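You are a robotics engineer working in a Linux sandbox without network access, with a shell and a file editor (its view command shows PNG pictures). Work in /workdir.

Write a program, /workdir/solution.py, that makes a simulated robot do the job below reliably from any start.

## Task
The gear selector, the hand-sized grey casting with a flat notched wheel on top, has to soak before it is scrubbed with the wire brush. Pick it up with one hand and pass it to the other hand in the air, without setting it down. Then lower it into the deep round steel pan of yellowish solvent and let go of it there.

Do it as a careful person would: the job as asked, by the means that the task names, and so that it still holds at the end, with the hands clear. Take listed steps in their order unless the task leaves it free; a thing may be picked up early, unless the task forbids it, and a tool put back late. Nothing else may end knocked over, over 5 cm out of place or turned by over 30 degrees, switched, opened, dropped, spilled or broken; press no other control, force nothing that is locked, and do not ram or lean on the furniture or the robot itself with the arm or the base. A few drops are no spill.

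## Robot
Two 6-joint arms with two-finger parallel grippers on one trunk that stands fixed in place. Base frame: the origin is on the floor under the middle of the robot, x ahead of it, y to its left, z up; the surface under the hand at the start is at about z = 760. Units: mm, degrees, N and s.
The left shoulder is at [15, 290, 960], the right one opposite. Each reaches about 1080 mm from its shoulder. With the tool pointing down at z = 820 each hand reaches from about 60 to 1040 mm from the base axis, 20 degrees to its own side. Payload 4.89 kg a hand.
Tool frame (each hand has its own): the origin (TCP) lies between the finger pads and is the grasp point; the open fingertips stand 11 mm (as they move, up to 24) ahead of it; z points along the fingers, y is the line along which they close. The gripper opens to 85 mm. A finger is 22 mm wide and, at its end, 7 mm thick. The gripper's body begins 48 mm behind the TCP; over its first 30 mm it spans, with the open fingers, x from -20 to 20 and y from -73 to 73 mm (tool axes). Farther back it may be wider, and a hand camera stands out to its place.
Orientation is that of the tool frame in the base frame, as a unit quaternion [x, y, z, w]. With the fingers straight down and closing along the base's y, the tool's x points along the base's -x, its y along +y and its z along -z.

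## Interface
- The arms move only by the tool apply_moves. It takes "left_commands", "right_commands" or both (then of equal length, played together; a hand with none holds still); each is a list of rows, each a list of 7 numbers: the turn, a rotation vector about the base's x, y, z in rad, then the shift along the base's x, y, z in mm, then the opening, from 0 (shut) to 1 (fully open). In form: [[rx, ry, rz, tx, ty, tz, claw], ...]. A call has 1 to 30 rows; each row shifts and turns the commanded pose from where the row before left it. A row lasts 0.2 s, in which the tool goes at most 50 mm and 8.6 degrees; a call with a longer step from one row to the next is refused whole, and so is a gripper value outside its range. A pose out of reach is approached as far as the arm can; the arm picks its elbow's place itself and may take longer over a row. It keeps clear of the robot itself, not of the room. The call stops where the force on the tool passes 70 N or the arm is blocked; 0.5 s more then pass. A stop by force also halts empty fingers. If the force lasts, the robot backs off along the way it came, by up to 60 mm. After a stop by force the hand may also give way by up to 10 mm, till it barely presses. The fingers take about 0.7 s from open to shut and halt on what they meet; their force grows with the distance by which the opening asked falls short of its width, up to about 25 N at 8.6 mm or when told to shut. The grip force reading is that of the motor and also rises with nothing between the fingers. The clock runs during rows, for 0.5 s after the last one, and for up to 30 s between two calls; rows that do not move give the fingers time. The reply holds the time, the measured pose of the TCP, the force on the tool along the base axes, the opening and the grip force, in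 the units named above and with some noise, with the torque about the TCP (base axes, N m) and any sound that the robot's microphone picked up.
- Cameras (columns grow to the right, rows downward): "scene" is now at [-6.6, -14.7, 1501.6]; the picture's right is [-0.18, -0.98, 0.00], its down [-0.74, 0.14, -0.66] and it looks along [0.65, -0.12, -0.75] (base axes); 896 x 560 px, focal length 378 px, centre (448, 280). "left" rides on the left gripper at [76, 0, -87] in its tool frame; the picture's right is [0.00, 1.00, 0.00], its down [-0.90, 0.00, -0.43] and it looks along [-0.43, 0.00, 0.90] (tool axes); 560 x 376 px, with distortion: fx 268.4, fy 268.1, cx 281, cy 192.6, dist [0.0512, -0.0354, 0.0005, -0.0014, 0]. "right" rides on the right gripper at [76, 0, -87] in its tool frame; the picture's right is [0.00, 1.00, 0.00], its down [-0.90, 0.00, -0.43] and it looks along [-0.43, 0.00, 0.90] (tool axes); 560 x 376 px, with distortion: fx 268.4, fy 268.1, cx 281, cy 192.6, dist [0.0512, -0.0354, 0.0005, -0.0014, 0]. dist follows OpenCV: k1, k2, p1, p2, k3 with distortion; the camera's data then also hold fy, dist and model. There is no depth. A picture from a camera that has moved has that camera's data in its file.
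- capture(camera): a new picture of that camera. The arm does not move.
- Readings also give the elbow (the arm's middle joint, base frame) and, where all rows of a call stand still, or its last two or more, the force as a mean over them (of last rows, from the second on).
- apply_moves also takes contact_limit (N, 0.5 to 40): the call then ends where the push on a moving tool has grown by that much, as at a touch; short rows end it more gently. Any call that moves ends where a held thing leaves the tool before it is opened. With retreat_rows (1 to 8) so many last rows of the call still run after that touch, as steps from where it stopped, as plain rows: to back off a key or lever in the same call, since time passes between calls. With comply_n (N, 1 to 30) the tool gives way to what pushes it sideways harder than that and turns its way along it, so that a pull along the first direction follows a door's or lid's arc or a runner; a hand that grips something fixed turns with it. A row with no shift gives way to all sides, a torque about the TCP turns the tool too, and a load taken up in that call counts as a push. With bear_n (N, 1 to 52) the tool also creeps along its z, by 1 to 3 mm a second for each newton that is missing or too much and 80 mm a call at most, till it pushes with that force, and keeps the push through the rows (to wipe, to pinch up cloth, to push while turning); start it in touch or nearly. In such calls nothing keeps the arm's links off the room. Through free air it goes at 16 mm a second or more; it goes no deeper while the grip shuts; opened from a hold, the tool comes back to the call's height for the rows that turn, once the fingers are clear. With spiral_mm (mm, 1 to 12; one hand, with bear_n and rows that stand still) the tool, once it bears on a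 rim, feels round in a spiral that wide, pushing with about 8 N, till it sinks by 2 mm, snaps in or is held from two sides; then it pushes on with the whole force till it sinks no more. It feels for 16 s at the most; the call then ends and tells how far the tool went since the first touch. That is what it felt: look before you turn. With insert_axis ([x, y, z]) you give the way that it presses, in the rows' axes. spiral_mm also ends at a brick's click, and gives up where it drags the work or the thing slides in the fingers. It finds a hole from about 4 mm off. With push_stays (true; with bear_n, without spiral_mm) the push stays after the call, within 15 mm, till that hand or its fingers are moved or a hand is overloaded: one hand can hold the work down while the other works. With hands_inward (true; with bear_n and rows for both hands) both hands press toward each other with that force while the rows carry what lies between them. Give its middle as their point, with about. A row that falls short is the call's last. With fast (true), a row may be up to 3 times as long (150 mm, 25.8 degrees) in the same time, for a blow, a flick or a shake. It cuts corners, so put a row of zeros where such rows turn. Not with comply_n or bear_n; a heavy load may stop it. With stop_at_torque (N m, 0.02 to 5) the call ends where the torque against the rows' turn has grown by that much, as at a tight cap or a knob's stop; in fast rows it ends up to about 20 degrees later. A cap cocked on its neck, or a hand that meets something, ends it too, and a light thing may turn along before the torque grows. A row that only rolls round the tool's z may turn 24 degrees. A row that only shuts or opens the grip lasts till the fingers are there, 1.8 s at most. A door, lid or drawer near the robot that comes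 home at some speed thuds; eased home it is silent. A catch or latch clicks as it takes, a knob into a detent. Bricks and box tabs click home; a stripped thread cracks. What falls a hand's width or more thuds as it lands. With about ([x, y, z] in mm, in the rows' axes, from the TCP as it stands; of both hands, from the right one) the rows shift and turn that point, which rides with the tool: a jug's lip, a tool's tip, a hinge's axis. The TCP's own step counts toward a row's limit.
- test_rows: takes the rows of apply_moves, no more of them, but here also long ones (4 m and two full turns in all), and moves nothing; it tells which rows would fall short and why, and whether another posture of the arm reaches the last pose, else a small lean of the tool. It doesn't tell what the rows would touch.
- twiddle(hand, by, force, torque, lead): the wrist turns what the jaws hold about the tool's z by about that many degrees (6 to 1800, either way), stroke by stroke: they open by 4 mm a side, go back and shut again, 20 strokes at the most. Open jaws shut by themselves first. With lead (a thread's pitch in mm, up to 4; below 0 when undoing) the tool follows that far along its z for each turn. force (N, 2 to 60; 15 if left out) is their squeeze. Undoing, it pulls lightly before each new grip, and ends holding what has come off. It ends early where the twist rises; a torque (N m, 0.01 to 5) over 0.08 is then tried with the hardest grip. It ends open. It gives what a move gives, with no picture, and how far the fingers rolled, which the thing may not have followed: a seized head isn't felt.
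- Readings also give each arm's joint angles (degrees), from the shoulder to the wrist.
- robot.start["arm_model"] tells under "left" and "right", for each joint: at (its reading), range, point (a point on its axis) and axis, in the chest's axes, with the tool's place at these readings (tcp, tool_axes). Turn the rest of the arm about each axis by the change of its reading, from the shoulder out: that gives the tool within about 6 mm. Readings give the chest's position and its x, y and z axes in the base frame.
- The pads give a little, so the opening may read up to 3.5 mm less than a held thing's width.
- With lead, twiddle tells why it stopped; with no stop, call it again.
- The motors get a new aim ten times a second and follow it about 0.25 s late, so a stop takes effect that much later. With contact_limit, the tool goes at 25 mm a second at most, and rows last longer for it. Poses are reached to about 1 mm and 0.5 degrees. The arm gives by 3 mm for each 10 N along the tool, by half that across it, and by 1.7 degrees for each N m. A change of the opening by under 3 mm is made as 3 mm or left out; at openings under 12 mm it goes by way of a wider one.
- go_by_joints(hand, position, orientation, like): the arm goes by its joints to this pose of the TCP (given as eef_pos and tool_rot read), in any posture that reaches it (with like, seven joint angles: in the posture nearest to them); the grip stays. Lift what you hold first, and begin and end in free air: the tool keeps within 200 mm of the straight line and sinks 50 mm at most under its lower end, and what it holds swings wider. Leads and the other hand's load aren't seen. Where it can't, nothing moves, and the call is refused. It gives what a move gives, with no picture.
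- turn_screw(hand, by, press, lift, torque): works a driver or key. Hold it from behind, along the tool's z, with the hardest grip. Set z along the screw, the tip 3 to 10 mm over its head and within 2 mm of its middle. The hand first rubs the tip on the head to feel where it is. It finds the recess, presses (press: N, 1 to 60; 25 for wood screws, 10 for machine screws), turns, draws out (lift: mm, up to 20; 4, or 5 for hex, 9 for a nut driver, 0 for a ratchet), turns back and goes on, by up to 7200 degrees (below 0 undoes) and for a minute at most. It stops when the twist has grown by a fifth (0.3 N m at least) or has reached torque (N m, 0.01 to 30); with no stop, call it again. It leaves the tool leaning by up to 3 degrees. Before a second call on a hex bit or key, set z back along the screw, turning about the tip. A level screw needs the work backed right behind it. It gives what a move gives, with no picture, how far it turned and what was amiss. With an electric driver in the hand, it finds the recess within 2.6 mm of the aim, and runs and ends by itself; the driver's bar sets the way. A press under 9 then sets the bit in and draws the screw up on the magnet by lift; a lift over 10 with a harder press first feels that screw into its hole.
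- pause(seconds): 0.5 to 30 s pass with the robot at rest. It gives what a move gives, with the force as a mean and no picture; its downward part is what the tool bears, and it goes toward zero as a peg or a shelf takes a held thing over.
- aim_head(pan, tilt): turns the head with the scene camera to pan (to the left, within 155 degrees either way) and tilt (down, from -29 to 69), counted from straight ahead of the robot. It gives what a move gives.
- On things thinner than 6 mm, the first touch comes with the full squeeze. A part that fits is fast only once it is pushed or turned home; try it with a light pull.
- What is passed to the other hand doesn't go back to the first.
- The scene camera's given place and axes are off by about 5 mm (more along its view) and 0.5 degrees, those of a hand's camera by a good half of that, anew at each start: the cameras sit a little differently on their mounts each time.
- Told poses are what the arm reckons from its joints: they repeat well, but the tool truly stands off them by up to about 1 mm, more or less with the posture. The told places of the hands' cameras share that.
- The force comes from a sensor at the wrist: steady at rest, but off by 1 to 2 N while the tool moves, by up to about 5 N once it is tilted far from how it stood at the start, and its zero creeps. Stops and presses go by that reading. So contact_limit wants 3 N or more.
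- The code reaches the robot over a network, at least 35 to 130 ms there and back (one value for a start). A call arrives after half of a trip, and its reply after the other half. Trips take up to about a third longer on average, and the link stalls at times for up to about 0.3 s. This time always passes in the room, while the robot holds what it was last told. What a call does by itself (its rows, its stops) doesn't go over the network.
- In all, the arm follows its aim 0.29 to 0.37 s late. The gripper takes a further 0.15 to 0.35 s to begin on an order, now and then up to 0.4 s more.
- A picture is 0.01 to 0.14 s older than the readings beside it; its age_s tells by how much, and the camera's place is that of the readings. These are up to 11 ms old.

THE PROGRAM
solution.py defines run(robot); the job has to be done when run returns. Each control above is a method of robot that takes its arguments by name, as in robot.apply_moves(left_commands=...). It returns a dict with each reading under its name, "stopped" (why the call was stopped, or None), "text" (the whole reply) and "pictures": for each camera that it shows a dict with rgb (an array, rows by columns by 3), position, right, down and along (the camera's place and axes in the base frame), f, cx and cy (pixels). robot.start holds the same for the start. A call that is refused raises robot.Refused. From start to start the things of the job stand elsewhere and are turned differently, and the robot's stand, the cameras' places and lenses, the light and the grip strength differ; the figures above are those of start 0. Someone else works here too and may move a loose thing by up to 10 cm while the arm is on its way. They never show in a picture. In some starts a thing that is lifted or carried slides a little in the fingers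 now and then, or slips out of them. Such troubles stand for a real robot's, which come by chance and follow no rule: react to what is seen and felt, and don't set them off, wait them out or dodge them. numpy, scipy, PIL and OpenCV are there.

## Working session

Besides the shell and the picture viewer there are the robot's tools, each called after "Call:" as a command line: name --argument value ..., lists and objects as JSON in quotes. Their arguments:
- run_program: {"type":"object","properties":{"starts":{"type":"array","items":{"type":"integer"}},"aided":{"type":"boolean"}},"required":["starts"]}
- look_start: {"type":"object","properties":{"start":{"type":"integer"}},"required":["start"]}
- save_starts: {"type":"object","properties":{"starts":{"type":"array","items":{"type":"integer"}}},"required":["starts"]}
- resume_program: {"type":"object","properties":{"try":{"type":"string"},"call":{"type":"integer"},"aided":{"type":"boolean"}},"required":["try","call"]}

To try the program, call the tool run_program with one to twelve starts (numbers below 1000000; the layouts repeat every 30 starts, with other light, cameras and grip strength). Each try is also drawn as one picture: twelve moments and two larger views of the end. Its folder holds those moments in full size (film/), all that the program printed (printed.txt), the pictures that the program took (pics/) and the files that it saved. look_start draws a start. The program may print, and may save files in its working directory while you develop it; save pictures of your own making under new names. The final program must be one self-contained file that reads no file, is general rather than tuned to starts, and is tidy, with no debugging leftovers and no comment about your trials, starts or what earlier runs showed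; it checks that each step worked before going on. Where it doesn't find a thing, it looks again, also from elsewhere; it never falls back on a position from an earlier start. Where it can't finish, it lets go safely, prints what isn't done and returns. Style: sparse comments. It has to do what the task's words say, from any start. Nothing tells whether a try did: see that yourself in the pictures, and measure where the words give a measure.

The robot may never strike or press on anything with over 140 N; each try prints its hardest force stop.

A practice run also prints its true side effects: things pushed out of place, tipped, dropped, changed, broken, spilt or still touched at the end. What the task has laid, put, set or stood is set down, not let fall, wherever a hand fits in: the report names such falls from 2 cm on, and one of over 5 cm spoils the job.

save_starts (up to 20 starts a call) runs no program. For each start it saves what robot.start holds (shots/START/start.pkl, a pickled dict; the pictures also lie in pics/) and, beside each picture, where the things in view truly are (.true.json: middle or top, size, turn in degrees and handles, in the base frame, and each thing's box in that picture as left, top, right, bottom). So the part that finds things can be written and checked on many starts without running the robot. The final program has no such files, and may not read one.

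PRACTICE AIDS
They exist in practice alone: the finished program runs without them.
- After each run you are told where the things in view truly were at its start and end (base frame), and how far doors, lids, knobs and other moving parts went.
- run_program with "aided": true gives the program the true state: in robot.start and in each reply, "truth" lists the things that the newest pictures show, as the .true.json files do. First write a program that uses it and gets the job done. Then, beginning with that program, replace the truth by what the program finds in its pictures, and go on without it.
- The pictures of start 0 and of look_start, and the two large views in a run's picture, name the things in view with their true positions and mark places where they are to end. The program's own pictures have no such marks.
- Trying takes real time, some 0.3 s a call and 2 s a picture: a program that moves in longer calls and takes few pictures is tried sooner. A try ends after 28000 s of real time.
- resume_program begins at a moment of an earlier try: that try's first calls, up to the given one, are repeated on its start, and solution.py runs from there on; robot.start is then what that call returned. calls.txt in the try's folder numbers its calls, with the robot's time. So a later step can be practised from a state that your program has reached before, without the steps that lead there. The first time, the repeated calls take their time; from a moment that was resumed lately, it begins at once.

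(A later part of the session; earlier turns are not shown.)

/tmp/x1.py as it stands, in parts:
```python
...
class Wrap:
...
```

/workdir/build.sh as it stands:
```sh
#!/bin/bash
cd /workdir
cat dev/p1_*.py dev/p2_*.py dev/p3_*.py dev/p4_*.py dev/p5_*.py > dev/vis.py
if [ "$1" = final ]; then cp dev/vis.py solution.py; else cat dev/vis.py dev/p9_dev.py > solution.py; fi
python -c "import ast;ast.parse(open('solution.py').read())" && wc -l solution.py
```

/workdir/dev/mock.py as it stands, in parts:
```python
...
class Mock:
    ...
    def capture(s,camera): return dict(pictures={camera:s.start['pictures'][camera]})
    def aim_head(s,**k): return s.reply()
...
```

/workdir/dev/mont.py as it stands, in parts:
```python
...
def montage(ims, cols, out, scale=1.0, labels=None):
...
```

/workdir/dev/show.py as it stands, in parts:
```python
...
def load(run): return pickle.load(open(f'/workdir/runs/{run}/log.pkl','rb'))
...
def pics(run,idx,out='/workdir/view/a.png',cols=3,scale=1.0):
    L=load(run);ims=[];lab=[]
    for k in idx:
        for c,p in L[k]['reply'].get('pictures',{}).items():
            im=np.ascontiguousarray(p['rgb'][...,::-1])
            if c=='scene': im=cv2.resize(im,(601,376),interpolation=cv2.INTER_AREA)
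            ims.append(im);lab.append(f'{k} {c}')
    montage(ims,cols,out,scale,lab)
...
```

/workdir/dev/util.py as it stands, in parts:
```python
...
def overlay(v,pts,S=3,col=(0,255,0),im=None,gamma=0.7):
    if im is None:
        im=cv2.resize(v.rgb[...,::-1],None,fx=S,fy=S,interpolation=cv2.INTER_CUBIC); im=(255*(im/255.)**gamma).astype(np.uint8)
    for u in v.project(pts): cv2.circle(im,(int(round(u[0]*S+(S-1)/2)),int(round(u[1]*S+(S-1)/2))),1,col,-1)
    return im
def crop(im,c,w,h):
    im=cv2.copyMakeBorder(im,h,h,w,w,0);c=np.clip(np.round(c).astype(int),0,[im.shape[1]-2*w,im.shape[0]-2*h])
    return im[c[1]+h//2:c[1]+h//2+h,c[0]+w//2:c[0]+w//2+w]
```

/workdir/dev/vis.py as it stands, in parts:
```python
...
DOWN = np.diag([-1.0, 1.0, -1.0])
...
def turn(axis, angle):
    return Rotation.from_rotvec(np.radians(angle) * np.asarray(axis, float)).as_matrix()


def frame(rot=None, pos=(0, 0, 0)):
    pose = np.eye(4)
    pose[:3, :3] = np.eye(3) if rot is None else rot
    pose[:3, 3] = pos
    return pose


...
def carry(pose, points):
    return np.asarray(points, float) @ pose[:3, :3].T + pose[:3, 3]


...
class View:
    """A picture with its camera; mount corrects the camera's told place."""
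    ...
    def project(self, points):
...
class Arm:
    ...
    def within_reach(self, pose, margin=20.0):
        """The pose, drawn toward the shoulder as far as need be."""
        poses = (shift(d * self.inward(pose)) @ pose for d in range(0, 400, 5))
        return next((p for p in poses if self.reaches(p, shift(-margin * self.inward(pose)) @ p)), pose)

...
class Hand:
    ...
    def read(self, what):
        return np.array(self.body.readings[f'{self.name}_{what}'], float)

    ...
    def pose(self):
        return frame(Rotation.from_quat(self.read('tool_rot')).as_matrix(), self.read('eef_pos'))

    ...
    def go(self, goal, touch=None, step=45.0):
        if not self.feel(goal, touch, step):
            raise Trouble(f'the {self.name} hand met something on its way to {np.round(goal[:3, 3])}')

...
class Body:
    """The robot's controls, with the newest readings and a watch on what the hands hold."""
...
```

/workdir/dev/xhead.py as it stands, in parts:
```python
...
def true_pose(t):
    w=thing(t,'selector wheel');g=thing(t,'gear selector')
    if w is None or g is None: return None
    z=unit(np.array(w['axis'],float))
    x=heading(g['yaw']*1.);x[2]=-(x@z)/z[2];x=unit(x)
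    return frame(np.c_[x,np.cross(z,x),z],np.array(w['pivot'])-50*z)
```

```bash
cd /workdir && cat dev/show.py dev/util.py dev/mock.py dev/mkx.sh dev/xhead.py dev/arm_model.txt; cat /tmp/x1.py; ls; ls runs 2>/dev/null | tail -30
```

```text
import sys;sys.path.insert(0,'/workdir/dev')
from util import *
def load(run): return pickle.load(open(f'/workdir/runs/{run}/log.pkl','rb'))
def table(run,a=0,b=999):
    L=load(run);st={}
    for k,l in enumerate(L):
        r=l['reply'];st.update({q:v for q,v in r.items() if q not in('pictures',)})
        if not a<=k<=b: continue
        T=true_pose(r.get('truth'))
        s=f"{k:3d} {r.get('clock',0):5.1f} {l['call'][:7]:7s} {l['where'][-34:]:34s}"
        kw=l.get('kw',{})
        hs=[h for h in('left','right') if h+'_commands' in kw] or (['left','right'] if l['call']=='pause' else [])
        for h in hs:
            s+=f" {h[0]} {np.round(st[h+'_eef_pos'])} w{st[h+'_width']} F{st.get(h+'_mean force') if l['call']=='pause' else st[h+'_wrist_force']}"
        if l['call']=='capture':
            s+=' '+kw['camera']
            if T is not None:
                s+=f" part {T[:3,3].round()} tilt {np.degrees(np.arccos(T[2,2].clip(-1,1))):.0f}"
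                for h in('left','right'):
                    G=inv(T)@tool(st,h)
                    if np.linalg.norm(G[:3,3])<90: s+=f" {h[0]}: {G[:3,3].round(1)} z{G[:3,2].round(2)}"
        print(s)
def pics(run,idx,out='/workdir/view/a.png',cols=3,scale=1.0):
    L=load(run);ims=[];lab=[]
    for k in idx:
        for c,p in L[k]['reply'].get('pictures',{}).items():
            im=np.ascontiguousarray(p['rgb'][...,::-1])
            if c=='scene': im=cv2.resize(im,(601,376),interpolation=cv2.INTER_AREA)
            ims.append(im);lab.append(f'{k} {c}')
    montage(ims,cols,out,scale,lab)
if __name__=='__main__':
    table(sys.argv[1],*map(int,sys.argv[2:4]))
import sys,pickle,time,json
sys.path.insert(0,'/workdir/dev')
from vis import *
from mont import montage
np.set_printoptions(suppress=True,linewidth=200)
def tool(s,h): return frame(Rotation.from_quat(s[h+'_tool_rot']).as_matrix(),s[h+'_eef_pos'])
def six(m): return np.r_[m[:3,3],np.degrees(Rotation.from_matrix(m[:3,:3]).as_rotvec())].round(1)
def thing(t,name):
    for o in t or []:
        if o['name']==name: return o
def true_pose(t):
    w=thing(t,'selector wheel');g=thing(t,'gear selector')
    if w is None or g is None: return None
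    z=unit(np.array(w['axis'],float))
    x=heading(g['yaw']*1.);x[2]=-(x@z)/z[2];x=unit(x)
    return frame(np.c_[x,np.cross(z,x),z],np.array(w['pivot'])-50*z)
def mount_of(i,h):
    s=pickle.load(open(f'/workdir/shots/{i}/start.pkl','rb')); return find_mount(View(s['pictures'][h]),tool(s,h))[0]
def overlay(v,pts,S=3,col=(0,255,0),im=None,gamma=0.7):
    if im is None:
        im=cv2.resize(v.rgb[...,::-1],None,fx=S,fy=S,interpolation=cv2.INTER_CUBIC); im=(255*(im/255.)**gamma).astype(np.uint8)
    for u in v.project(pts): cv2.circle(im,(int(round(u[0]*S+(S-1)/2)),int(round(u[1]*S+(S-1)/2))),1,col,-1)
    return im
def crop(im,c,w,h):
    im=cv2.copyMakeBorder(im,h,h,w,w,0);c=np.clip(np.round(c).astype(int),0,[im.shape[1]-2*w,im.shape[0]-2*h])
    return im[c[1]+h//2:c[1]+h//2+h,c[0]+w//2:c[0]+w//2+w]
import sys;sys.path.insert(0,'/workdir/dev')
from util import *
import vis,glob,traceback
class Refused(Exception): pass
class Mock:
    Refused=Refused
    def __init__(s,i,part=None,pan=None,drop=None):
        s.start=pickle.load(open(f'/workdir/shots/{i}/start.pkl','rb'))
        t=json.load(open(glob.glob(f'/workdir/shots/{i}/pics/*scene*.true.json')[0]))['things']
        g=thing(t,'gear selector');R=turn(Z,g['yaw'])
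        s.part=frame(R,np.array([*g['centre'][:2],760.])-R@(1.5,2.5,0))
        if part is not None: s.part=shift((*part[:2],0))@s.part@frame(turn(Z,part[2]))
        s.pan=np.array([*thing(t,'parts wash pan')['centre'][:2],836.])+((*pan,0) if pan is not None else 0)
        s.T={h:tool(s.start,h) for h in('left','right')};s.w={h:85.1 for h in s.T};s.hold={};s.clock=0;s.drop=drop;s.n=0;s.log=[]
    def reply(s,stopped=None):
        r=dict(stopped=stopped)
        for h in s.T:
            r[h+'_eef_pos']=s.T[h][:3,3];r[h+'_tool_rot']=Rotation.from_matrix(s.T[h][:3,:3]).as_quat();r[h+'_width']=s.w[h]
        return r
    def capture(s,camera): return dict(pictures={camera:s.start['pictures'][camera]})
    def aim_head(s,**k): return s.reply()
    def apply_moves(s,contact_limit=None,**kw):
        (k,rows),=kw.items();h=k.split('_')[0];s.clock+=0.9
        for r in rows:
            assert np.linalg.norm(r[3:6])<=50 and np.degrees(np.linalg.norm(r[:3]))<=8.6,r
            s.clock+=max(0.2,np.linalg.norm(r[3:6])/25 if contact_limit else 0)
            s.T[h]=frame(Rotation.from_rotvec(r[:3]).as_matrix()@s.T[h][:3,:3],s.T[h][:3,3]+r[3:6])
            G=inv(s.part)@s.T[h]
            if h in s.hold:
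                if r[6]*85>s.w[h]:
                    del s.hold[h]
                    if not s.hold: s.settle()
                else:
                    s.part=s.T[h]@inv(s.hold[h])
                    low=carry(s.part,SELECTOR)[:,2].min();fl=s.floor()
                    if low<fl-1.5 and r[5]<0:
                        s.T[h]=shift((fl-low)*Z)@s.T[h];s.part=s.T[h]@inv(s.hold[h]);return s.reply('touch')
            elif np.linalg.norm(G[:3,3]-30*Z)<40 and r[6]*85<grip_width(G): s.hold[h]=G;s.w[h]=grip_width(G)
            if h not in s.hold: s.w[h]=r[6]*85
            s.log.append((h,s.T[h].copy(),s.part.copy(),bool(s.hold)))
        if h in s.hold:
            s.n+=1
            if s.n==s.drop:
                s.hold={};s.w[h]=rows[-1][6]*85;s.settle();return s.reply('the held thing left the tool')
        return s.reply()
    def floor(s): return PAN_FLOOR if apart(s.part[:3,3],s.pan)<110 else BENCH
    def settle(s): s.part=frame(turn(Z,bearing(s.part[:3,0])),(*s.part[:2,3],s.floor()))
def go(m):
    vis.pan_in=lambda *a,**k:m.pan.copy();vis.standing_in=lambda *a,**k:m.part.copy();vis.held_in=lambda *a,**k:m.part.copy()
    vis.find_mount=lambda *a:(np.eye(4),1)
    t=time.time()
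    try: vis.run(m)
    except Exception: traceback.print_exc()
    return time.time()-t
if __name__=='__main__':
    import io,contextlib
    mode=sys.argv[1] if len(sys.argv)>1 else ''
    rng=np.random.default_rng(int(sys.argv[2]) if len(sys.argv)>2 else 0)
    for i in range(30):
        kw={}
        if 'm' in mode: kw['part']=(*(rng.uniform(30,100)*heading(rng.uniform(0,360))[:2]),rng.uniform(-40,40))
        if 'p' in mode: kw['pan']=rng.uniform(30,100)*heading(rng.uniform(0,360))[:2]
        if 'd' in mode: kw['drop']=int(rng.integers(2,11))
        m=Mock(i,**kw);p0=m.part.copy();f=io.StringIO()
        with contextlib.redirect_stdout(f): dt=go(m)
        held=[l for l in m.log if l[3]]
        G=inv(p0)@held[0][1] if held else np.eye(4)
        meet=next((l for l in held if l[0]=='right' and np.linalg.norm(l[1][:3,3]-l[2][:3,3])<60),None)
        near=min((apart(l[2][:3,3],m.pan) for l in held if l[0]=='left'),default=0)
        print(i,p0[:2,3].round(),'pan',m.pan[:2].round(),f'clock {m.clock:.0f} cpu {dt:.1f} end {apart(m.part[:3,3],m.pan):.0f} tilt {np.degrees(np.arccos(-G[2,2])):.0f} across {bearing(G[:3,1])%180:.0f} cam {(carry(p0@G,(102,0,-85))-p0[:3,3]).round()}',
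          'meet',meet and (meet[2][:2,3].round(),round(bearing(meet[1][:3,2]))),f'near {near:.0f}',[l for l in f.getvalue().split('\n') if l[:3] in('Tro','Not')])
#!/bin/bash
cd /workdir; ./build.sh >/dev/null; cat dev/vis.py dev/xhead.py $1 > solution.py; python -c "import ast;ast.parse(open('solution.py').read())"

# ---- experiment helpers
import pickle, time
np.set_printoptions(suppress=True, precision=1, linewidth=200)
def thing(t,name):
    for o in t or []:
        if o['name']==name: return o
def true_pose(t):
    w=thing(t,'selector wheel');g=thing(t,'gear selector')
    if w is None or g is None: return None
    z=unit(np.array(w['axis'],float))
    x=heading(g['yaw']*1.);x[2]=-(x@z)/z[2];x=unit(x)
    return frame(np.c_[x,np.cross(z,x),z],np.array(w['pivot'])-50*z)
{'left': {'at': [18.31, 9.0, 0.0, 82.45, 91.51, 90.02, 18.32], 'range': [[-170.0, 170.0], [-95.0, 112.0], [0.0, 0.0], [2.0, 164.0], [-66.0, 273.0], [-170.0, 170.0], [-175.0, 175.0]], 'point': [[60.0, 420.0, 0.0], [16.7, 289.0, 0.0], [16.7, 289.0, 0.0], [120.9, 392.5, 419.8], [492.9, 269.4, 409.8], [453.1, 148.8, 409.8], [548.1, 117.4, 309.9]], 'axis': [[0.0, 0.0, -1.0], [0.3141, 0.9494, 0.0], [0.0, 0.0, 0.0], [0.3141, 0.9494, 0.0], [-0.3141, -0.9494, 0.0], [0.9494, -0.3141, 0.001], [-0.001, 0.0, 1.0]], 'slides': [False, False, False, False, False, False, False], 'tcp': [548.2, 117.4, 167.9], 'tool_axes': [[-1.0, -0.0002, -0.001], [-0.0002, 1.0, 0.0], [0.001, 0.0, -1.0]]}, 'right': {'at': [-16.41, 11.56, 0.0, 88.74, 100.38, 89.91, -16.35], 'range': [[-170.0, 170.0], [-95.0, 112.0], [0.0, 0.0], [2.0, 164.0], [-66.0, 273.0], [-170.0, 170.0], [-175.0, 175.0]], 'point': [[60.0, -420.0, 0.0], [99.0, -287.6, 0.0], [99.0, -287.6, 0.0], [143.7, -437.4, 416.4], [513.6, -546.3, 346.3], [549.5, -424.5, 346.3],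 [645.6, -452.7, 246.4]], 'axis': [[0.0, 0.0, 1.0], [0.2826, 0.9592, 0.0], [0.0, 0.0, 0.0], [0.2826, 0.9592, 0.0], [-0.2826, -0.9592, 0.0], [-0.9592, 0.2826, -0.0013], [0.0017, 0.0012, -1.0]], 'slides': [False, False, False, False, False, False, False], 'tcp': [645.9, -452.5, 104.3], 'tool_axes': [[-1.0, 0.0011, -0.0017], [0.0011, 1.0, 0.0012], [0.0017, 0.0012, -1.0]]}}MODEL={'left': {'at': [18.31, 9.0, 0.0, 82.45, 91.51, 90.02, 18.32], 'range': [[-170.0, 170.0], [-95.0, 112.0], [0.0, 0.0], [2.0, 164.0], [-66.0, 273.0], [-170.0, 170.0], [-175.0, 175.0]], 'point': [[60.0, 420.0, 0.0], [16.7, 289.0, 0.0], [16.7, 289.0, 0.0], [120.9, 392.5, 419.8], [492.9, 269.4, 409.8], [453.1, 148.8, 409.8], [548.1, 117.4, 309.9]], 'axis': [[0.0, 0.0, -1.0], [0.3141, 0.9494, 0.0], [0.0, 0.0, 0.0], [0.3141, 0.9494, 0.0], [-0.3141, -0.9494, 0.0], [0.9494, -0.3141, 0.001], [-0.001, 0.0, 1.0]], 'slides': [False, False, False, False, False, False, False], 'tcp': [548.2, 117.4, 167.9], 'tool_axes': [[-1.0, -0.0002, -0.001], [-0.0002, 1.0, 0.0], [0.001, 0.0, -1.0]]}, 'right': {'at': [-16.41, 11.56, 0.0, 88.74, 100.38, 89.91, -16.35], 'range': [[-170.0, 170.0], [-95.0, 112.0], [0.0, 0.0], [2.0, 164.0], [-66.0, 273.0], [-170.0, 170.0], [-175.0, 175.0]], 'point': [[60.0, -420.0, 0.0], [99.0, -287.6, 0.0], [99.0, -287.6, 0.0], [143.7, -437.4, 416.4], [513.6, -546.3, 346.3], [549.5, -424.5, 346.3], [645.6, -452.7, 246.4]], 'axis': [[0.0, 0.0, 1.0], [0.2826, 0.9592, 0.0], [0.0, 0.0, 0.0], [0.2826, 0.9592, 0.0], [-0.2826, -0.9592, 0.0], [-0.9592, 0.2826, -0.0013], [0.0017, 0.0012, -1.0]], 'slides': [False, False, False, False, False, False, False], 'tcp': [645.9, -452.5, 104.3], 'tool_axes': [[-1.0, 0.0011, -0.0017], [0.0011, 1.0, 0.0012], [0.0017, 0.0012, -1.0]]}}
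class Wrap:
    def __init__(s,r):
        s.r=r;s.start=dict(r.start);s.start.setdefault('arm_model',MODEL);s.Refused=r.Refused
        s.start['pictures']={c:r.capture(camera=c)['pictures'][c] for c in('left','right')}
    def __getattr__(s,n): return getattr(s.r,n)
def run(robot):
    b=Body(Wrap(robot));h=b.hands[1]
    def tell(s):
        r=robot.capture(camera='right');T=true_pose(r['truth']);G=inv(T)@h.pose
        print(s,'tilt %.1f'%np.degrees(np.arccos(T[2,2])),'up in part',(100*T[2,:3]).round(),'origin',T[:3,3],'G',G[:3,3],'F',h.read('wrist_force'),thing(r['truth'],'parts wash pan')['centre'])
    tell('down')
    h.opening=44
    p=h.pose
    h.set_opening(63);tell('ajar')
    print(h.feel(shift(-14*Z)@p,8.));tell('lowered')
    h.set_opening(85);tell('open')
    p=shift(-2*Z)@p
    h.go(p,touch=12.);tell('raised')
    for d in range(10,71,10):
        h.go(withdrawn(p,d),touch=12.);tell(d)
build.sh
dev
pics
runs
shots
solution.py
start0
view
003_start9
004_start9
005_start0
005_start12
005_start5
005_start9
006_start0
006_start5
007_start5
008_start5
009_start12
009_start9
010_start0
010_start1
010_start12
010_start15
010_start2
010_start22
010_start27
010_start9
011_start12
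012_start12
```

```bash
cd /workdir && ls runs/010_start1 runs/010_start1/film; python dev/show.py 010_start1 | cut -c1-200; cat runs/010_start1/printed.txt | head -50
```

```text
runs/010_start1:
calls.txt
film
film.png
log.pkl
pics
printed.txt
solution.py

runs/010_start1/film:
00_0s.png
01_15s.png
02_32s.png
03_56s.png
04_68s.png
05_106s.png
06_127s.png
07_153s.png
08_173s.png
09_205s.png
10_231s.png
11_259s.png
  0   0.0 start                                     
  1   0.0 capture tempt:860/find_pan:746/picture:608 scene
  2   2.3 apply_m verlook:742/go:555/feel:547/do:597 r [ 576. -374. 1080.] w85.2 F[1.0, 0.1, 0.1]
  3   0.0 capture /overlook:743/view:572/picture:608 right
  4   4.1 apply_m 40/rest:733/go:555/feel:547/do:597 r [ 480. -353. 1052.] w85.2 F[1.3, 0.2, -0.1]
  5   6.7 apply_m verlook:742/go:555/feel:547/do:597 l [ 780.  150. 1080.] w85.2 F[0.0, -0.1, -0.2]
  6   0.0 capture /overlook:743/view:572/picture:608 left part [1028.  118.  760.] tilt 0
  7  15.5 apply_m 63/pick:768/go:555/feel:547/do:597 l [ 829.  120. 1058.] w85.2 F[-0.8, 1.2, -0.4]
  8  19.0 apply_m 63/pick:768/go:555/feel:547/do:597 l [ 909.   86. 1051.] w85.2 F[-1.7, 0.9, -1.0]
  9  25.4 apply_m tempt:863/pick:770/feel:547/do:597 l [959.  91. 917.] w85.2 F[-1.2, 1.1, -0.5]
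 10   0.0 capture :863/pick:773/view:572/picture:608 left part [1028.  118.  760.] tilt 0
 11  29.6 apply_m tempt:863/pick:770/feel:547/do:597 l [1002.  108.  847.] w85.2 F[-1.4, 1.4, -0.7]
 12   0.0 capture :863/pick:773/view:572/picture:608 left part [1028.  118.  760.] tilt 0
 13  32.3 apply_m tempt:863/pick:770/feel:547/do:597 l [1027.  118.  812.] w85.2 F[-1.2, 0.8, -0.6]
 14  33.6 apply_m 7/seize:566/set_opening:562/do:597 l [1027.  118.  812.] w76.8 F[-1.1, 1.5, -0.6]
 15  35.6 apply_m 63/pick:779/go:555/feel:547/do:597 l [1027.  118.  836.] w76.8 F[-1.5, 1.4, -5.2]
 16   0.0 capture heck_grip:785/view:572/picture:608 left part [1028.  118.  784.] tilt 0 l: [-1.1 -0.3 52.3] z[ 0.55  0.15 -0.82]
 17  39.8 apply_m 63/pick:781/go:555/feel:547/do:597 l [999. 127. 914.] w76.8 F[-1.3, 1.0, -4.8]
 18  43.0 apply_m present:797/go:555/feel:547/do:597 l [800. 101. 914.] w76.3 F[-1.2, 1.0, -4.7]
 19  50.1 apply_m present:801/go:555/feel:547/do:597 l [578. 172. 914.] w76.3 F[0.7, 1.2, -3.5]
 20  53.0 apply_m present:801/go:555/feel:547/do:597 l [530. 187. 914.] w76.3 F[0.7, 0.2, -3.1]
 21  55.9 apply_m present:802/go:555/feel:547/do:597 l [550. 212. 924.] w76.3 F[0.5, -0.4, -2.3]
 22  57.2 apply_m nd_over:807/set_opening:562/do:597 r [ 480. -353. 1052.] w70.3 F[1.2, -0.5, 0.2]
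 23  61.1 apply_m nd_over:808/go:555/feel:547/do:597 r [ 444.   86. 1082.] w70.3 F[0.1, 0.6, -0.6]
 24  62.9 apply_m nd_over:809/go:555/feel:547/do:597 r [480. 129. 978.] w70.3 F[-0.1, 0.2, -0.1]
 25   0.0 capture heck_grip:785/view:572/picture:608 left part [530. 186. 876.] tilt 36 l: [ 3.   0.7 59. ] z[ 0.58  0.12 -0.8 ]
 26  64.8 apply_m recover:873/set_opening:562/do:597 r [480. 129. 978.] w85.2 F[0.2, 0.0, -0.2]
 27  68.3 apply_m recover:874/feel:547/do:597        r [ 445.   86. 1020.] w85.2 F[1.1, 1.2, -0.1]
 28  72.2 apply_m 75/rest:733/go:555/feel:547/do:597 r [ 481. -353. 1054.] w85.2 F[1.0, 0.6, 0.0]
 29  90.4 apply_m ut_back:881/go:555/feel:547/do:597 l [969. 123. 920.] w76.3 F[-1.8, -0.4, -3.9]
 30  94.0 apply_m ut_back:881/go:555/feel:547/do:597 l [1035.  108.  920.] w76.3 F[-2.0, 0.0, -3.9]
 31  98.0 apply_m k:882/set_down:843/feel:547/do:597 l [1035.  108.  838.] w76.3 F[-1.8, 0.0, -3.8]
 32 100.9 apply_m k:882/set_down:844/feel:547/do:597 l [1035.  108.  821.] w76.8 F[-1.8, 0.1, -3.9]
 33 102.2 apply_m et_down:850/set_opening:562/do:597 l [1035.  108.  822.] w85.2 F[-1.3, 0.3, -0.1]
 34 105.7 apply_m et_down:851/go:555/feel:547/do:597 l [1003.  130.  880.] w85.2 F[-1.5, 0.4, -0.5]
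 35 110.8 apply_m et_down:852/go:555/feel:547/do:597 l [1003.  130.  990.] w85.2 F[-1.7, -0.1, -0.7]
 36 117.5 apply_m verlook:742/go:555/feel:547/do:597 l [ 783.  122. 1074.] w85.2 F[0.0, 0.7, 0.8]
 37 119.5 apply_m verlook:742/go:555/feel:547/do:597 l [ 777.  119. 1079.] w85.2 F[0.1, 0.7, 0.2]
 38   0.0 capture /overlook:743/view:572/picture:608 left part [1033.  109.  760.] tilt 0
 39 127.2 apply_m 63/pick:768/go:555/feel:547/do:597 l [ 913.  140. 1051.] w85.2 F[-1.1, 0.0, 0.3]
 40 129.0 apply_m 63/pick:768/go:555/feel:547/do:597 l [ 929.  138. 1050.] w85.2 F[-1.8, 0.4, -0.3]
 41 135.2 apply_m tempt:863/pick:770/feel:547/do:597 l [978. 143. 923.] w85.2 F[-1.2, 0.1, 0.2]
 42   0.0 capture :863/pick:773/view:572/picture:608 left part [1033.  109.  760.] tilt 0
 43 139.5 apply_m tempt:863/pick:770/feel:547/do:597 l [1013.  121.  849.] w85.2 F[-1.2, 0.3, 0.6]
 44   0.0 capture :863/pick:773/view:572/picture:608 left part [1033.  109.  760.] tilt 0
 45 142.2 apply_m tempt:863/pick:770/feel:547/do:597 l [1032.  110.  811.] w85.2 F[-1.1, 0.2, 0.1]
 46 143.7 apply_m 7/seize:566/set_opening:562/do:597 l [1032.  110.  811.] w76.8 F[-1.5, 0.8, 0.1]
 47 145.6 apply_m 63/pick:779/go:555/feel:547/do:597 l [1033.  109.  836.] w76.8 F[-1.2, -0.1, -4.6]
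 48   0.0 capture heck_grip:785/view:572/picture:608 left part [1033.  109.  784.] tilt 0 l: [-0.3 -0.2 51.6] z[ 0.49  0.13 -0.86]
 49 148.4 apply_m 63/pick:781/go:555/feel:547/do:597 l [1017.  115.  886.] w66.5 F[-1.4, -0.5, -0.5]
 50 149.8 apply_m recover:873/set_opening:562/do:597 l [1017.  115.  886.] w85.2 F[-1.2, -0.2, -0.5]
 51 153.3 apply_m recover:874/feel:547/do:597        l [987. 133. 946.] w85.2 F[-0.8, -0.2, -0.2]
 52 156.1 apply_m 75/rest:732/go:555/feel:547/do:597 l [ 987.  133. 1000.] w85.2 F[-1.0, 0.0, -0.5]
 53 162.9 apply_m 75/rest:733/go:555/feel:547/do:597 l [ 554.   87. 1119.] w85.2 F[0.2, 0.7, 0.0]
 54 165.4 apply_m verlook:742/go:555/feel:547/do:597 l [ 781.  124. 1080.] w85.2 F[0.0, 0.8, 0.4]
 55   0.0 capture /overlook:743/view:572/picture:608 left part [1005.  127.  760.] tilt 0
 56 173.1 apply_m 63/pick:768/go:555/feel:547/do:597 l [ 916.  161. 1050.] w85.2 F[-0.7, -0.6, 0.2]
 57 174.2 apply_m 63/pick:768/go:555/feel:547/do:597 l [ 919.  161. 1050.] w85.2 F[-1.0, 0.2, 0.1]
 58 180.3 apply_m tempt:863/pick:770/feel:547/do:597 l [968. 167. 928.] w85.2 F[-1.1, 0.1, 0.4]
 59   0.0 capture :863/pick:773/view:572/picture:608 left part [1005.  127.  760.] tilt 0
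 60 184.6 apply_m tempt:863/pick:770/feel:547/do:597 l [991. 141. 851.] w85.2 F[-1.2, 0.0, 0.3]
 61   0.0 capture :863/pick:773/view:572/picture:608 left part [1005.  127.  760.] tilt 0
 62 187.4 apply_m tempt:863/pick:770/feel:547/do:597 l [1005.  126.  810.] w85.2 F[-0.9, -0.1, 0.2]
 63 188.9 apply_m 7/seize:566/set_opening:562/do:597 l [1005.  127.  810.] w76.8 F[-2.7, 0.0, 1.0]
 64 190.8 apply_m 63/pick:779/go:555/feel:547/do:597 l [1005.  127.  835.] w76.8 F[-0.5, 0.0, -4.1]
 65   0.0 capture heck_grip:785/view:572/picture:608 left part [1005.  127.  784.] tilt 0 l: [-0.3  0.1 50.6] z[ 0.4   0.1  -0.91]
 66 194.9 apply_m 63/pick:781/go:555/feel:547/do:597 l [986. 133. 913.] w76.8 F[-0.9, 0.0, -4.0]
 67 198.1 apply_m present:797/go:555/feel:547/do:597 l [788. 105. 913.] w76.8 F[-0.6, 0.0, -3.8]
 68 205.2 apply_m present:801/go:555/feel:547/do:597 l [567. 178. 911.] w76.8 F[0.8, 0.2, -3.6]
 69 207.9 apply_m present:801/go:555/feel:547/do:597 l [526. 192. 911.] w76.8 F[0.7, 1.2, -3.7]
 70 210.8 apply_m present:802/go:555/feel:547/do:597 l [551. 209. 924.] w76.8 F[0.9, 0.3, -2.9]
 71 212.3 apply_m nd_over:807/set_opening:562/do:597 r [ 481. -353. 1054.] w70.3 F[1.1, 0.3, 0.8]
 72 218.4 apply_m nd_over:808/go:555/feel:547/do:597 r [ 415.  120. 1082.] w70.3 F[0.6, 0.0, 0.0]
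 73 220.2 apply_m nd_over:809/go:555/feel:547/do:597 r [461. 150. 978.] w70.3 F[0.2, 0.1, -0.1]
 74   0.0 capture heck_grip:785/view:572/picture:608 left part [525. 193. 885.] tilt 38 l: [ 0.   0.1 49.9] z[ 0.41  0.11 -0.91]
 75 222.8 apply_m nd_over:815/go:555/feel:547/do:597 r [481. 168. 954.] w70.3 F[0.1, 0.4, 0.2]
 76 225.7 apply_m :865/hand_over:816/feel:547/do:597 r [522. 188. 920.] w70.3 F[0.3, 0.4, -1.0]
 77 227.2 apply_m 6/seize:566/set_opening:562/do:597 r [521. 189. 922.] w55.9 F[0.4, -0.2, 2.7]
 78 228.5 apply_m nd_over:822/set_opening:562/do:597 l [551. 209. 924.] w85.2 F[1.0, 0.4, 0.9]
 79 231.0 apply_m nd_over:824/go:555/feel:547/do:597 l [588. 213. 949.] w85.2 F[0.9, 0.4, 1.2]
 80   0.0 capture heck_grip:785/view:572/picture:608 left part [528. 191. 881.] tilt 36 r: [ 8.7 26.4 28.1] z[-0.4  -0.91  0.  ]
 81 232.7 apply_m nd_over:826/go:555/feel:547/do:597 l [650. 221. 990.] w85.2 F[0.8, 0.5, 1.2]
 82 236.0 apply_m 27/rest:733/go:555/feel:547/do:597 l [ 553.   86. 1119.] w85.2 F[0.0, 0.8, -0.3]
 83 240.0 apply_m 6/hover:833/go:555/feel:547/do:597 r [518.  96. 929.] w44.4 F[0.4, -0.5, -0.1]
 84 241.5 apply_m recover:873/set_opening:562/do:597 r [518.  96. 929.] w70.3 F[0.6, -0.7, -0.1]
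 85 245.0 apply_m recover:874/feel:547/do:597        r [463. 106. 970.] w70.3 F[1.2, -0.4, 0.6]
 86 246.9 apply_m 75/rest:732/go:555/feel:547/do:597 r [ 462.  106. 1000.] w70.3 F[0.8, -0.6, -0.4]
 87 251.6 apply_m 75/rest:733/go:555/feel:547/do:597 r [ 480. -354. 1053.] w70.3 F[0.2, 0.5, 0.2]
 88 252.9 apply_m 75/rest:734/set_opening:562/do:597 r [ 480. -353. 1053.] w85.2 F[0.5, 0.8, 1.0]
 89 256.1 apply_m verlook:742/go:555/feel:547/do:597 r [ 530.  -22. 1069.] w85.2 F[1.0, -3.1, 0.3]
 90 257.2 apply_m 40/rest:733/go:555/feel:547/do:597 l [ 558.   95. 1124.] w81.1 F[11.9, 38.0, 9.5]
 91 258.3 apply_m 40/rest:733/go:555/feel:547/do:597 l [ 556.   89. 1122.] w80.9 F[16.2, 48.8, 16.5]
 92 259.4 apply_m verlook:742/go:555/feel:547/do:597 r [ 529.  -26. 1061.] w85.2 F[1.5, 0.2, -1.1]
   pan [ 526. -374.  836.] 0.70833147 0.9999999 0.13393736084821417
   pan [ 523.8 -381.7  836. ] 0.78057337 0.979287 0.2527808631105302
Trouble: there is no room for the second hand
  [32] stopped: stopped in row 11 (left hand): the force on the tool changed by as much as was asked; the commanded pose now lies on the row's line, as far along as the tool got @ recover:877/put_back:882/set_down:844/feel:547/do:597
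  [49] stopped: stopped in row 4 (left hand): the held thing left the tool; the commanded pose is now the measured one @ attempt:863/pick:781/go:555/feel:547/do:597
Trouble: the selector slipped out of the left hand
  [83] stopped: stopped in row 17 (right hand): the held thing left the tool; the commanded pose is now the measured one @ attempt:866/hover:833/go:555/feel:547/do:597
Trouble: the selector slipped out of the right hand
  [89] stopped: stopped in row 13 (left hand): the force on the tool passed its limit at 89 N (the readings are from after the stop) (hand on the other arm); the commanded pose is now the measured one @ attempt:862/find_selector:756/overlook:742/go:555/feel:547/do:597
Trouble: the right hand met something on its way to [ 544.   91. 1080.]
Trouble: the left arm fell short of [ 554.   86. 1118.]
  [92] stopped: stopped in row 3 (left hand): the force on the tool passed its limit at 92 N (the readings are from after the stop) (hand on the other arm); the commanded pose is now the measured one @ attempt:862/find_selector:756/overlook:742/go:555/feel:547/do:597
Trouble: the right hand met something on its way to [ 544.   91. 1080.]
```

```bash
cd /workdir && cat shots/1/pics/*scene*.true.json | python -m json.tool --compact | cut -c1-5000; cat dev/model.py
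```

```text
{"time_s":0.0,"things":[{"name":"gear selector","centre":[1029.0,120.0,788.0],"size":[122.0,72.0,57.0],"yaw":6.0,"tilt":0,"foot_top_z":[760.0,817.0],"box":[211,248,249,286]},{"name":"parts wash pan","centre":[521.0,-379.0,798.0],"size":[240.0,234.0,76.0],"yaw":-110.0,"tilt":0,"foot_top_z":[760.0,836.0],"box":[444,294,565,401]},{"name":"wire brush","centre":[794.0,-364.0,775.0],"size":[247.0,20.0,30.0],"yaw":68.0,"tilt":0,"foot_top_z":[759.0,790.0],"box":[395,272,494,286]}]}
import numpy as np
from base import *
def links(w):
    """(y0,z0,y1,z1,r,x0,x1) capsules in the tool's y-z plane, drawn out along x"""
    h=w/2; py=h+7.5; pz=-77.5+np.sqrt(57.5**2-(py-13.2)**2)
    half=[(h+4,pz+40.5,h+4,pz+11,4,-11,11),
          (h+7,pz+28,h+10,pz+6,5,-10,10),
          (py,pz,py+18,pz-6.5,6,-13.5,13.5),
          (13.2,-77.5,py,pz,6,-19.5,19.5),
          (py+18,pz-6.5,py+11,pz-50,6,-13.5,13.5),
          (30,-83,py+11,pz-50,7,-13.5,13.5)]
    L=half+[(-a,b,-c,d,r,e,f) for a,b,c,d,r,e,f in half]
    L+=[(-14,-65,14,-65,10,-20,20),(-20,-88,20,-88,20,-30,30),(0,-120,0,-240,38,-38,38),(-3,-103,3,-103,18,40,102),(0,-88,0,-115,12,-58,-36)]
    return np.array(L,float)
def sdf(P,L):
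    a=L[:,0:2];d=L[:,2:4]-a
    q=P[:,None,1:]-a
    t=np.clip((q*d).sum(-1)/(d*d).sum(-1),0,1)
    u=np.linalg.norm(q-t[...,None]*d,axis=-1)-L[:,4]
    v=np.maximum(L[:,5]-P[:,:1],P[:,:1]-L[:,6])
    return np.hypot(np.maximum(u,0),np.maximum(v,0))+np.minimum(np.maximum(u,v),0)
def skin(L,step=6):
    out=[]
    for y0,z0,y1,z1,r,x0,x1 in L:
        n=int(np.hypot(y1-y0,z1-z0)/step)+2; m=int((x1-x0)/step/1.5)+2
        d=np.array([y1-y0,z1-z0]);d/=np.linalg.norm(d);e=np.array([-d[1],d[0]])
        pts=[np.array([y0,z0])+t*np.array([y1-y0,z1-z0])+s*r*e for t in np.linspace(0,1,n) for s in (-1,1)]
        for a in np.linspace(-60,60,3 if r<10 else 7):
            c,s=np.cos(np.radians(a)),np.sin(np.radians(a))
            pts+=[np.array([y1,z1])+r*(c*d+s*e),np.array([y0,z0])+r*(-c*d+s*e)]
        out+=[[x,*p] for p in pts for x in np.linspace(x0,x1,m)]
    return np.array(out)
def prism(poly,z0,z1,step=3):
    poly=np.array(poly,float);out=[]
    for a,b in zip(poly,np.roll(poly,-1,0)):
        n=int(np.linalg.norm(b-a)/step)+1
        for t in np.arange(n)/n:
            for z in np.linspace(z0,z1,int((z1-z0)/step/1.5)+2): out.append([*(a+t*(b-a)),z])
    return np.array(out)
def circ(x,y,r,n=None,a0=0,a1=360):
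    a=np.radians(np.linspace(a0,a1,n or max(8,int(r)),endpoint=a1-a0<360)); return np.c_[x+r*np.cos(a),y+r*np.sin(a)]
def box(x0,x1,y0,y1): return [(x0,y0),(x1,y0),(x1,y1),(x0,y1)]
ell=circ(0,0,1,16,0,180)*[41.5,37.5]+[0,-5]
PARTS=dict(
 body=prism(np.r_[[(41.5,-23)],ell,[(-41.5,-23)]],0,38),
 flange=np.r_[prism(box(-36,36,-23,-17),0,42),prism(box(-48,48,-23,-17),9,33),prism(box(-59,59,-23,-17),17,25)],
 arm=np.r_[prism(box(-7,7,-53,-23),23,27),prism(box(-9,9,-52,-44),11,30)],
 plate=prism(np.r_[circ(0,0,34.5,18,-160,100),[(-25,32.5),(-52,29),(-58,25),(-60,18),(-57,9),(-48,0)]],38,42),
 wheel=prism(circ(0,0,38.5,40),45,55),
 clamp=prism(box(4,20,-27,-18),55,63),
 block=np.r_[prism(box(46,62,3.5,37.5),33,57),prism(box(30,46,12,28),24,44)],
 lever=np.r_[prism(circ(-42.5,23,6),42,62),prism(circ(-40,1,5),45,62),prism([(-37,24),(-48,24),(-45,0),(-52,-13),(-47,-16),(-35,0)],57,60)])
def wgrip(al,lean,side=0,z=45,flip=0):
    R=rz(al-90)@ry(-lean)@rx(side)@DOWN@rz(180*flip)
    return np.array([0,0,50.])+R[:,2]*(50-z),R
def zgrip(be,r,off=0,roll=0,z=27.5):
    d=np.array([np.cos(np.radians(be)),np.sin(np.radians(be)),0]);y=np.array([0,0,1. if roll==0 else -1])
    R=np.c_[np.cross(y,-d),y,-d]
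    return r*d+off*np.array([-d[1],d[0],0])+[0,0,z],R
```

View /workdir/runs/010_start1/film.png

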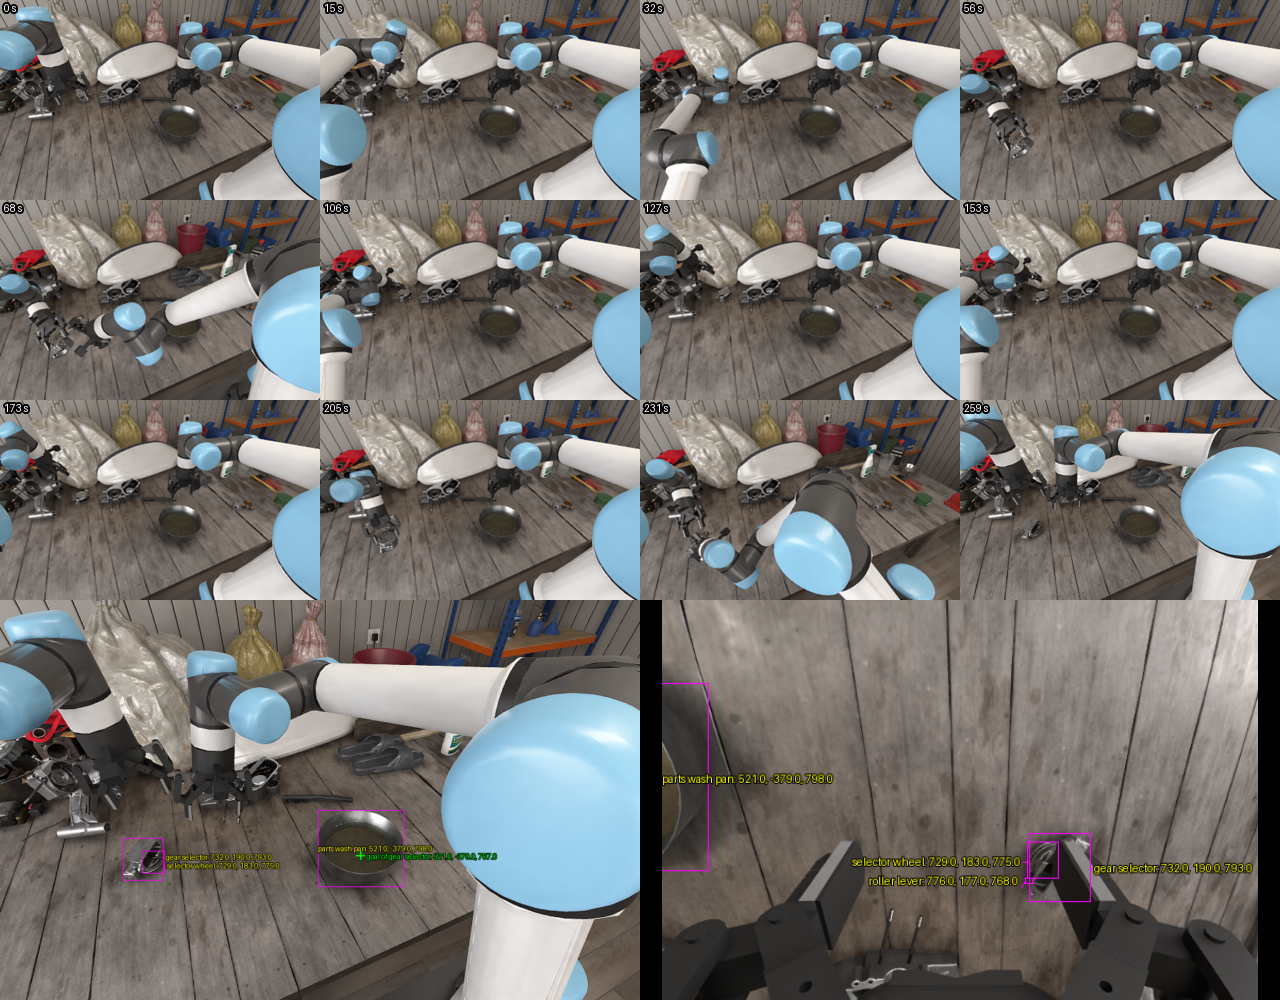

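```bash
cd /workdir && python -c "
import sys;sys.path.insert(0,'dev')
from show import *
pics('010_start1',[6,10,12,16,74,80],cols=3,scale=1.0)
"
```

```text
(no output)
```

View /workdir/view/a.png

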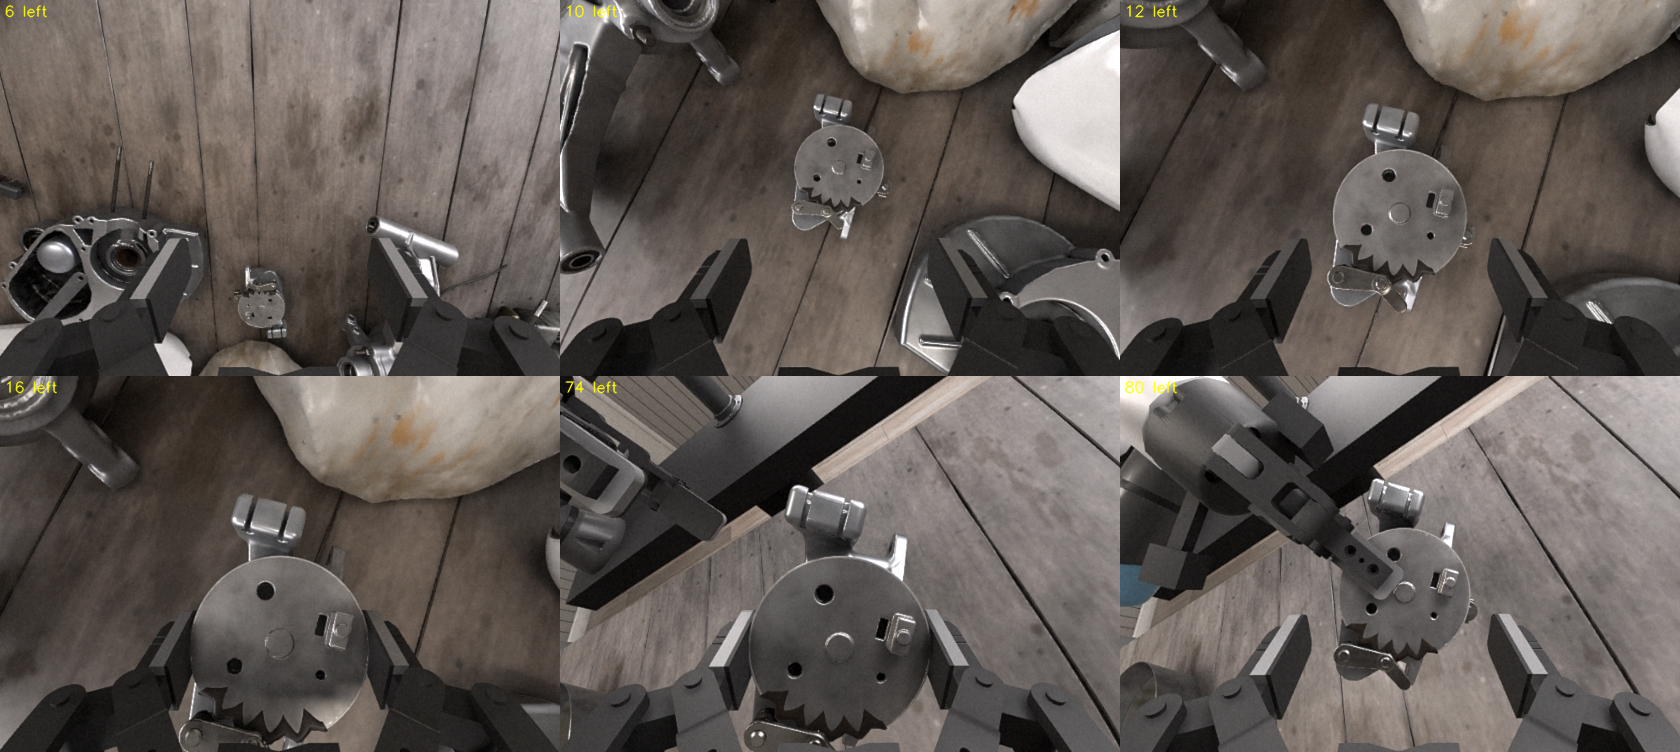

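```bash
cd /workdir && python - <<'E'
import re
s=open('/tmp/x1.py').read()
head=s[:s.index('def run(robot)')]
open('dev/xwrap.py','w').write(head)
open('/tmp/x2.py','w').write(head+'''
def aimed(target, dist, azim, tilt, spin=0):
    """tool pose whose camera looks at target from dist, tilted from vertical toward azim"""
    d=turn(Z,azim)@turn(Y,tilt)@Z
    along=-d
    rot=turn(np.cross(Z,d)/max(np.linalg.norm(np.cross(Z,d)),1e-9),tilt)@turn(Z,spin)@turn(Y,-15)@DOWN
    cam=np.array(target)+dist*d
    return frame(rot,cam-rot@np.array([76,0,-87.]))
def run(robot):
    w=Wrap(robot);b=Body(w);L,R=b.hands
    log=[dict(call='start',reply=w.start)]
    R.go(frame(DOWN,(430,-560,1100)))
    c=(732,190,790)
    for dist,az,tilt in [(380,0,0),(200,0,0),(220,0,25),(220,90,30),(220,180,40),(220,270,30),(220,225,45),(220,135,45),(200,180,15)]:
        try: L.go(L.arm.within_reach(aimed(c,dist,az,tilt)))
        except Trouble as t: print(t);continue
        r=robot.capture(camera='left');log.append(dict(call='capture',reply=r,tool=L.pose,mount=L.mount))
        print(L.pose[:3,3],true_pose(r['truth']))
    L.go(frame(DOWN,(600,200,1100)))
    L.go(frame(DOWN,(430,560,1100)))
    for pan,tilt in((0,48),(50,35),(-50,35),(90,30),(-90,30)):
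        robot.aim_head(pan=pan,tilt=tilt)
        r=robot.capture(camera='scene');log.append(dict(call='capture',reply=r))
    pickle.dump(log,open('log.pkl','wb'))
''')
E
dev/mkx.sh /tmp/x2.py
```

```text
(no output)
```

Call:
resume_program --try "010_start1" --call 88 --aided true

```text
start 1: the program ran to its end; ended at 298 s after 33 calls; force stops 0; side effects: none; picture: runs/013_start1/film.png
truly, at the start (base frame, mm): gear selector middle [1029.0, 120.0, 788.0], turned 6.0 degrees; parts wash pan middle [521.0, -379.0, 798.0], turned -110.0 degrees; wire brush middle [794.0, -364.0, 775.0], turned 68.0 degrees
truly, at the end (base frame, mm): gear selector middle [732.0, 190.0, 793.0], turned 149.0 degrees; parts wash pan middle [521.0, -379.0, 798.0], turned -110.0 degrees; piston middle [520.0, -810.0, 790.0], turned -60.0 degrees
truly, parts that move: roller lever turns from 0 (shut) to 18 (open) degrees: 0.1 at the start, 0.1 to 0.1 on the way, 0.1 at the end; selector wheel turns from -36 (shut) to 36 (open) degrees: 0 at the start, -0.1 to 0 on the way, -0 at the end; lever roller turns from 0 (shut) to 360 (open) degrees: 38.8 at the start, 38.8 to 38.8 on the way, 38.8 at the end
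[ 828.4  190.  1105.9] [[ -0.9   0.5  -0.  733.5]
 [  0.5   0.9  -0.1 191. ]
 [ -0.   -0.1  -1.  821.7]
 [  0.    0.    0.    1. ]]
[827.7 190.1 925.2] [[ -0.9   0.5  -0.  733.5]
 [  0.5   0.9  -0.1 191. ]
 [ -0.   -0.1  -1.  821.7]
 [  0.    0.    0.    1. ]]
[865.3 195.1 891. ] [[ -0.9   0.5  -0.  733.5]
 [  0.5   0.9  -0.1 191. ]
 [ -0.   -0.1  -1.  821.7]
 [  0.    0.    0.    1. ]]
[828.4 268.3 924.9] [[ -0.9   0.5  -0.  733.5]
 [  0.5   0.9  -0.1 191. ]
 [ -0.   -0.1  -1.  821.7]
 [  0.    0.    0.    1. ]]
[704.8 189.8 970.8] [[ -0.9   0.5  -0.  733.5]
 [  0.5   0.9  -0.1 191. ]
 [ -0.   -0.1  -1.  821.7]
 [  0.    0.    0.    1. ]]
[827.5 112.  924.7] [[ -0.9   0.5  -0.  733.5]
 [  0.5   0.9  -0.1 191. ]
 [ -0.   -0.1  -1.  821.7]
 [  0.    0.    0.    1. ]]
[735.6  98.5 947.6] [[ -0.9   0.5  -0.  733.5]
 [  0.5   0.9  -0.1 191. ]
 [ -0.   -0.1  -1.  821.7]
 [  0.    0.    0.    1. ]]
[736.1 281.3 947.6] [[ -0.9   0.5  -0.  733.5]
 [  0.5   0.9  -0.1 191. ]
 [ -0.   -0.1  -1.  821.7]
 [  0.    0.    0.    1. ]]
[790.  190.3 946.2] [[ -0.9   0.5  -0.  733.5]
 [  0.5   0.9  -0.1 191. ]
 [ -0.   -0.1  -1.  821.7]
 [  0.    0.    0.    1. ]]
```

```bash
cd /workdir && python -c "
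import sys;sys.path.insert(0,'dev')
from show import *
L=load('013_start1')
ims=[];
for l in L[1:10]:
    v=View(l['reply']['pictures']['left'],l['mount']);T=true_pose(l['reply']['truth'])
    S=4;im=overlay(v,np.zeros((0,3)),S)
    ims.append(crop(im,v.project(carry(T,(0,0,25)))*S,640,560))
montage(ims[1:],4,'view/a.png',0.75,[str(k) for k in range(2,10)])
pics('013_start1',[10,11,12,13,14,1],'view/b.png',cols=3)
print(L[1]['reply']['truth'])
"
```

```text
[{'name': 'gear selector', 'centre': [732.0, 190.0, 793.0], 'size': [122.0, 72.0, 57.0], 'yaw': 149.0, 'tilt': 174, 'foot_top_z': [760.0, 826.0]}, {'name': 'parts wash pan', 'centre': [521.0, -379.0, 798.0], 'size': [240.0, 234.0, 76.0], 'yaw': -110.0, 'tilt': 0, 'foot_top_z': [760.0, 836.0]}, {'name': 'lever roller', 'centre': [766.0, 165.0, 772.0], 'moves': 'turns', 'axis': [-0.03, -0.1, -0.99], 'pivot': [766.0, 165.0, 773.0], 'now': 38.8, 'shut_open': [0.0, 360.0]}, {'name': 'roller lever', 'centre': [776.0, 177.0, 768.0], 'moves': 'turns', 'axis': [0.03, 0.1, 0.99], 'pivot': [780.0, 184.0, 771.0], 'now': 0.1, 'shut_open': [0.0, 18.0]}, {'name': 'selector wheel', 'centre': [729.0, 183.0, 775.0], 'handles': [[732.0, 186.0, 772.0]], 'moves': 'turns', 'axis': [-0.03, -0.1, -0.99], 'pivot': [732.0, 186.0, 772.0], 'now': -0.0, 'shut_open': [-36.0, 36.0]}, {'name': 'swing arm crankcase', 'centre': [1045.0, 347.0, 870.0], 'size': [238.0, 356.0, 221.0], 'yaw': -90.0, 'tilt': 0, 'foot_top_z': [760.0, 981.0]}, {'name': 'piston', 'centre': [520.0, -810.0, 790.0], 'size': [57.0, 57.0, 60.0], 'yaw': -60.0, 'tilt': 0, 'foot_top_z': [760.0, 820.0]}]
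```

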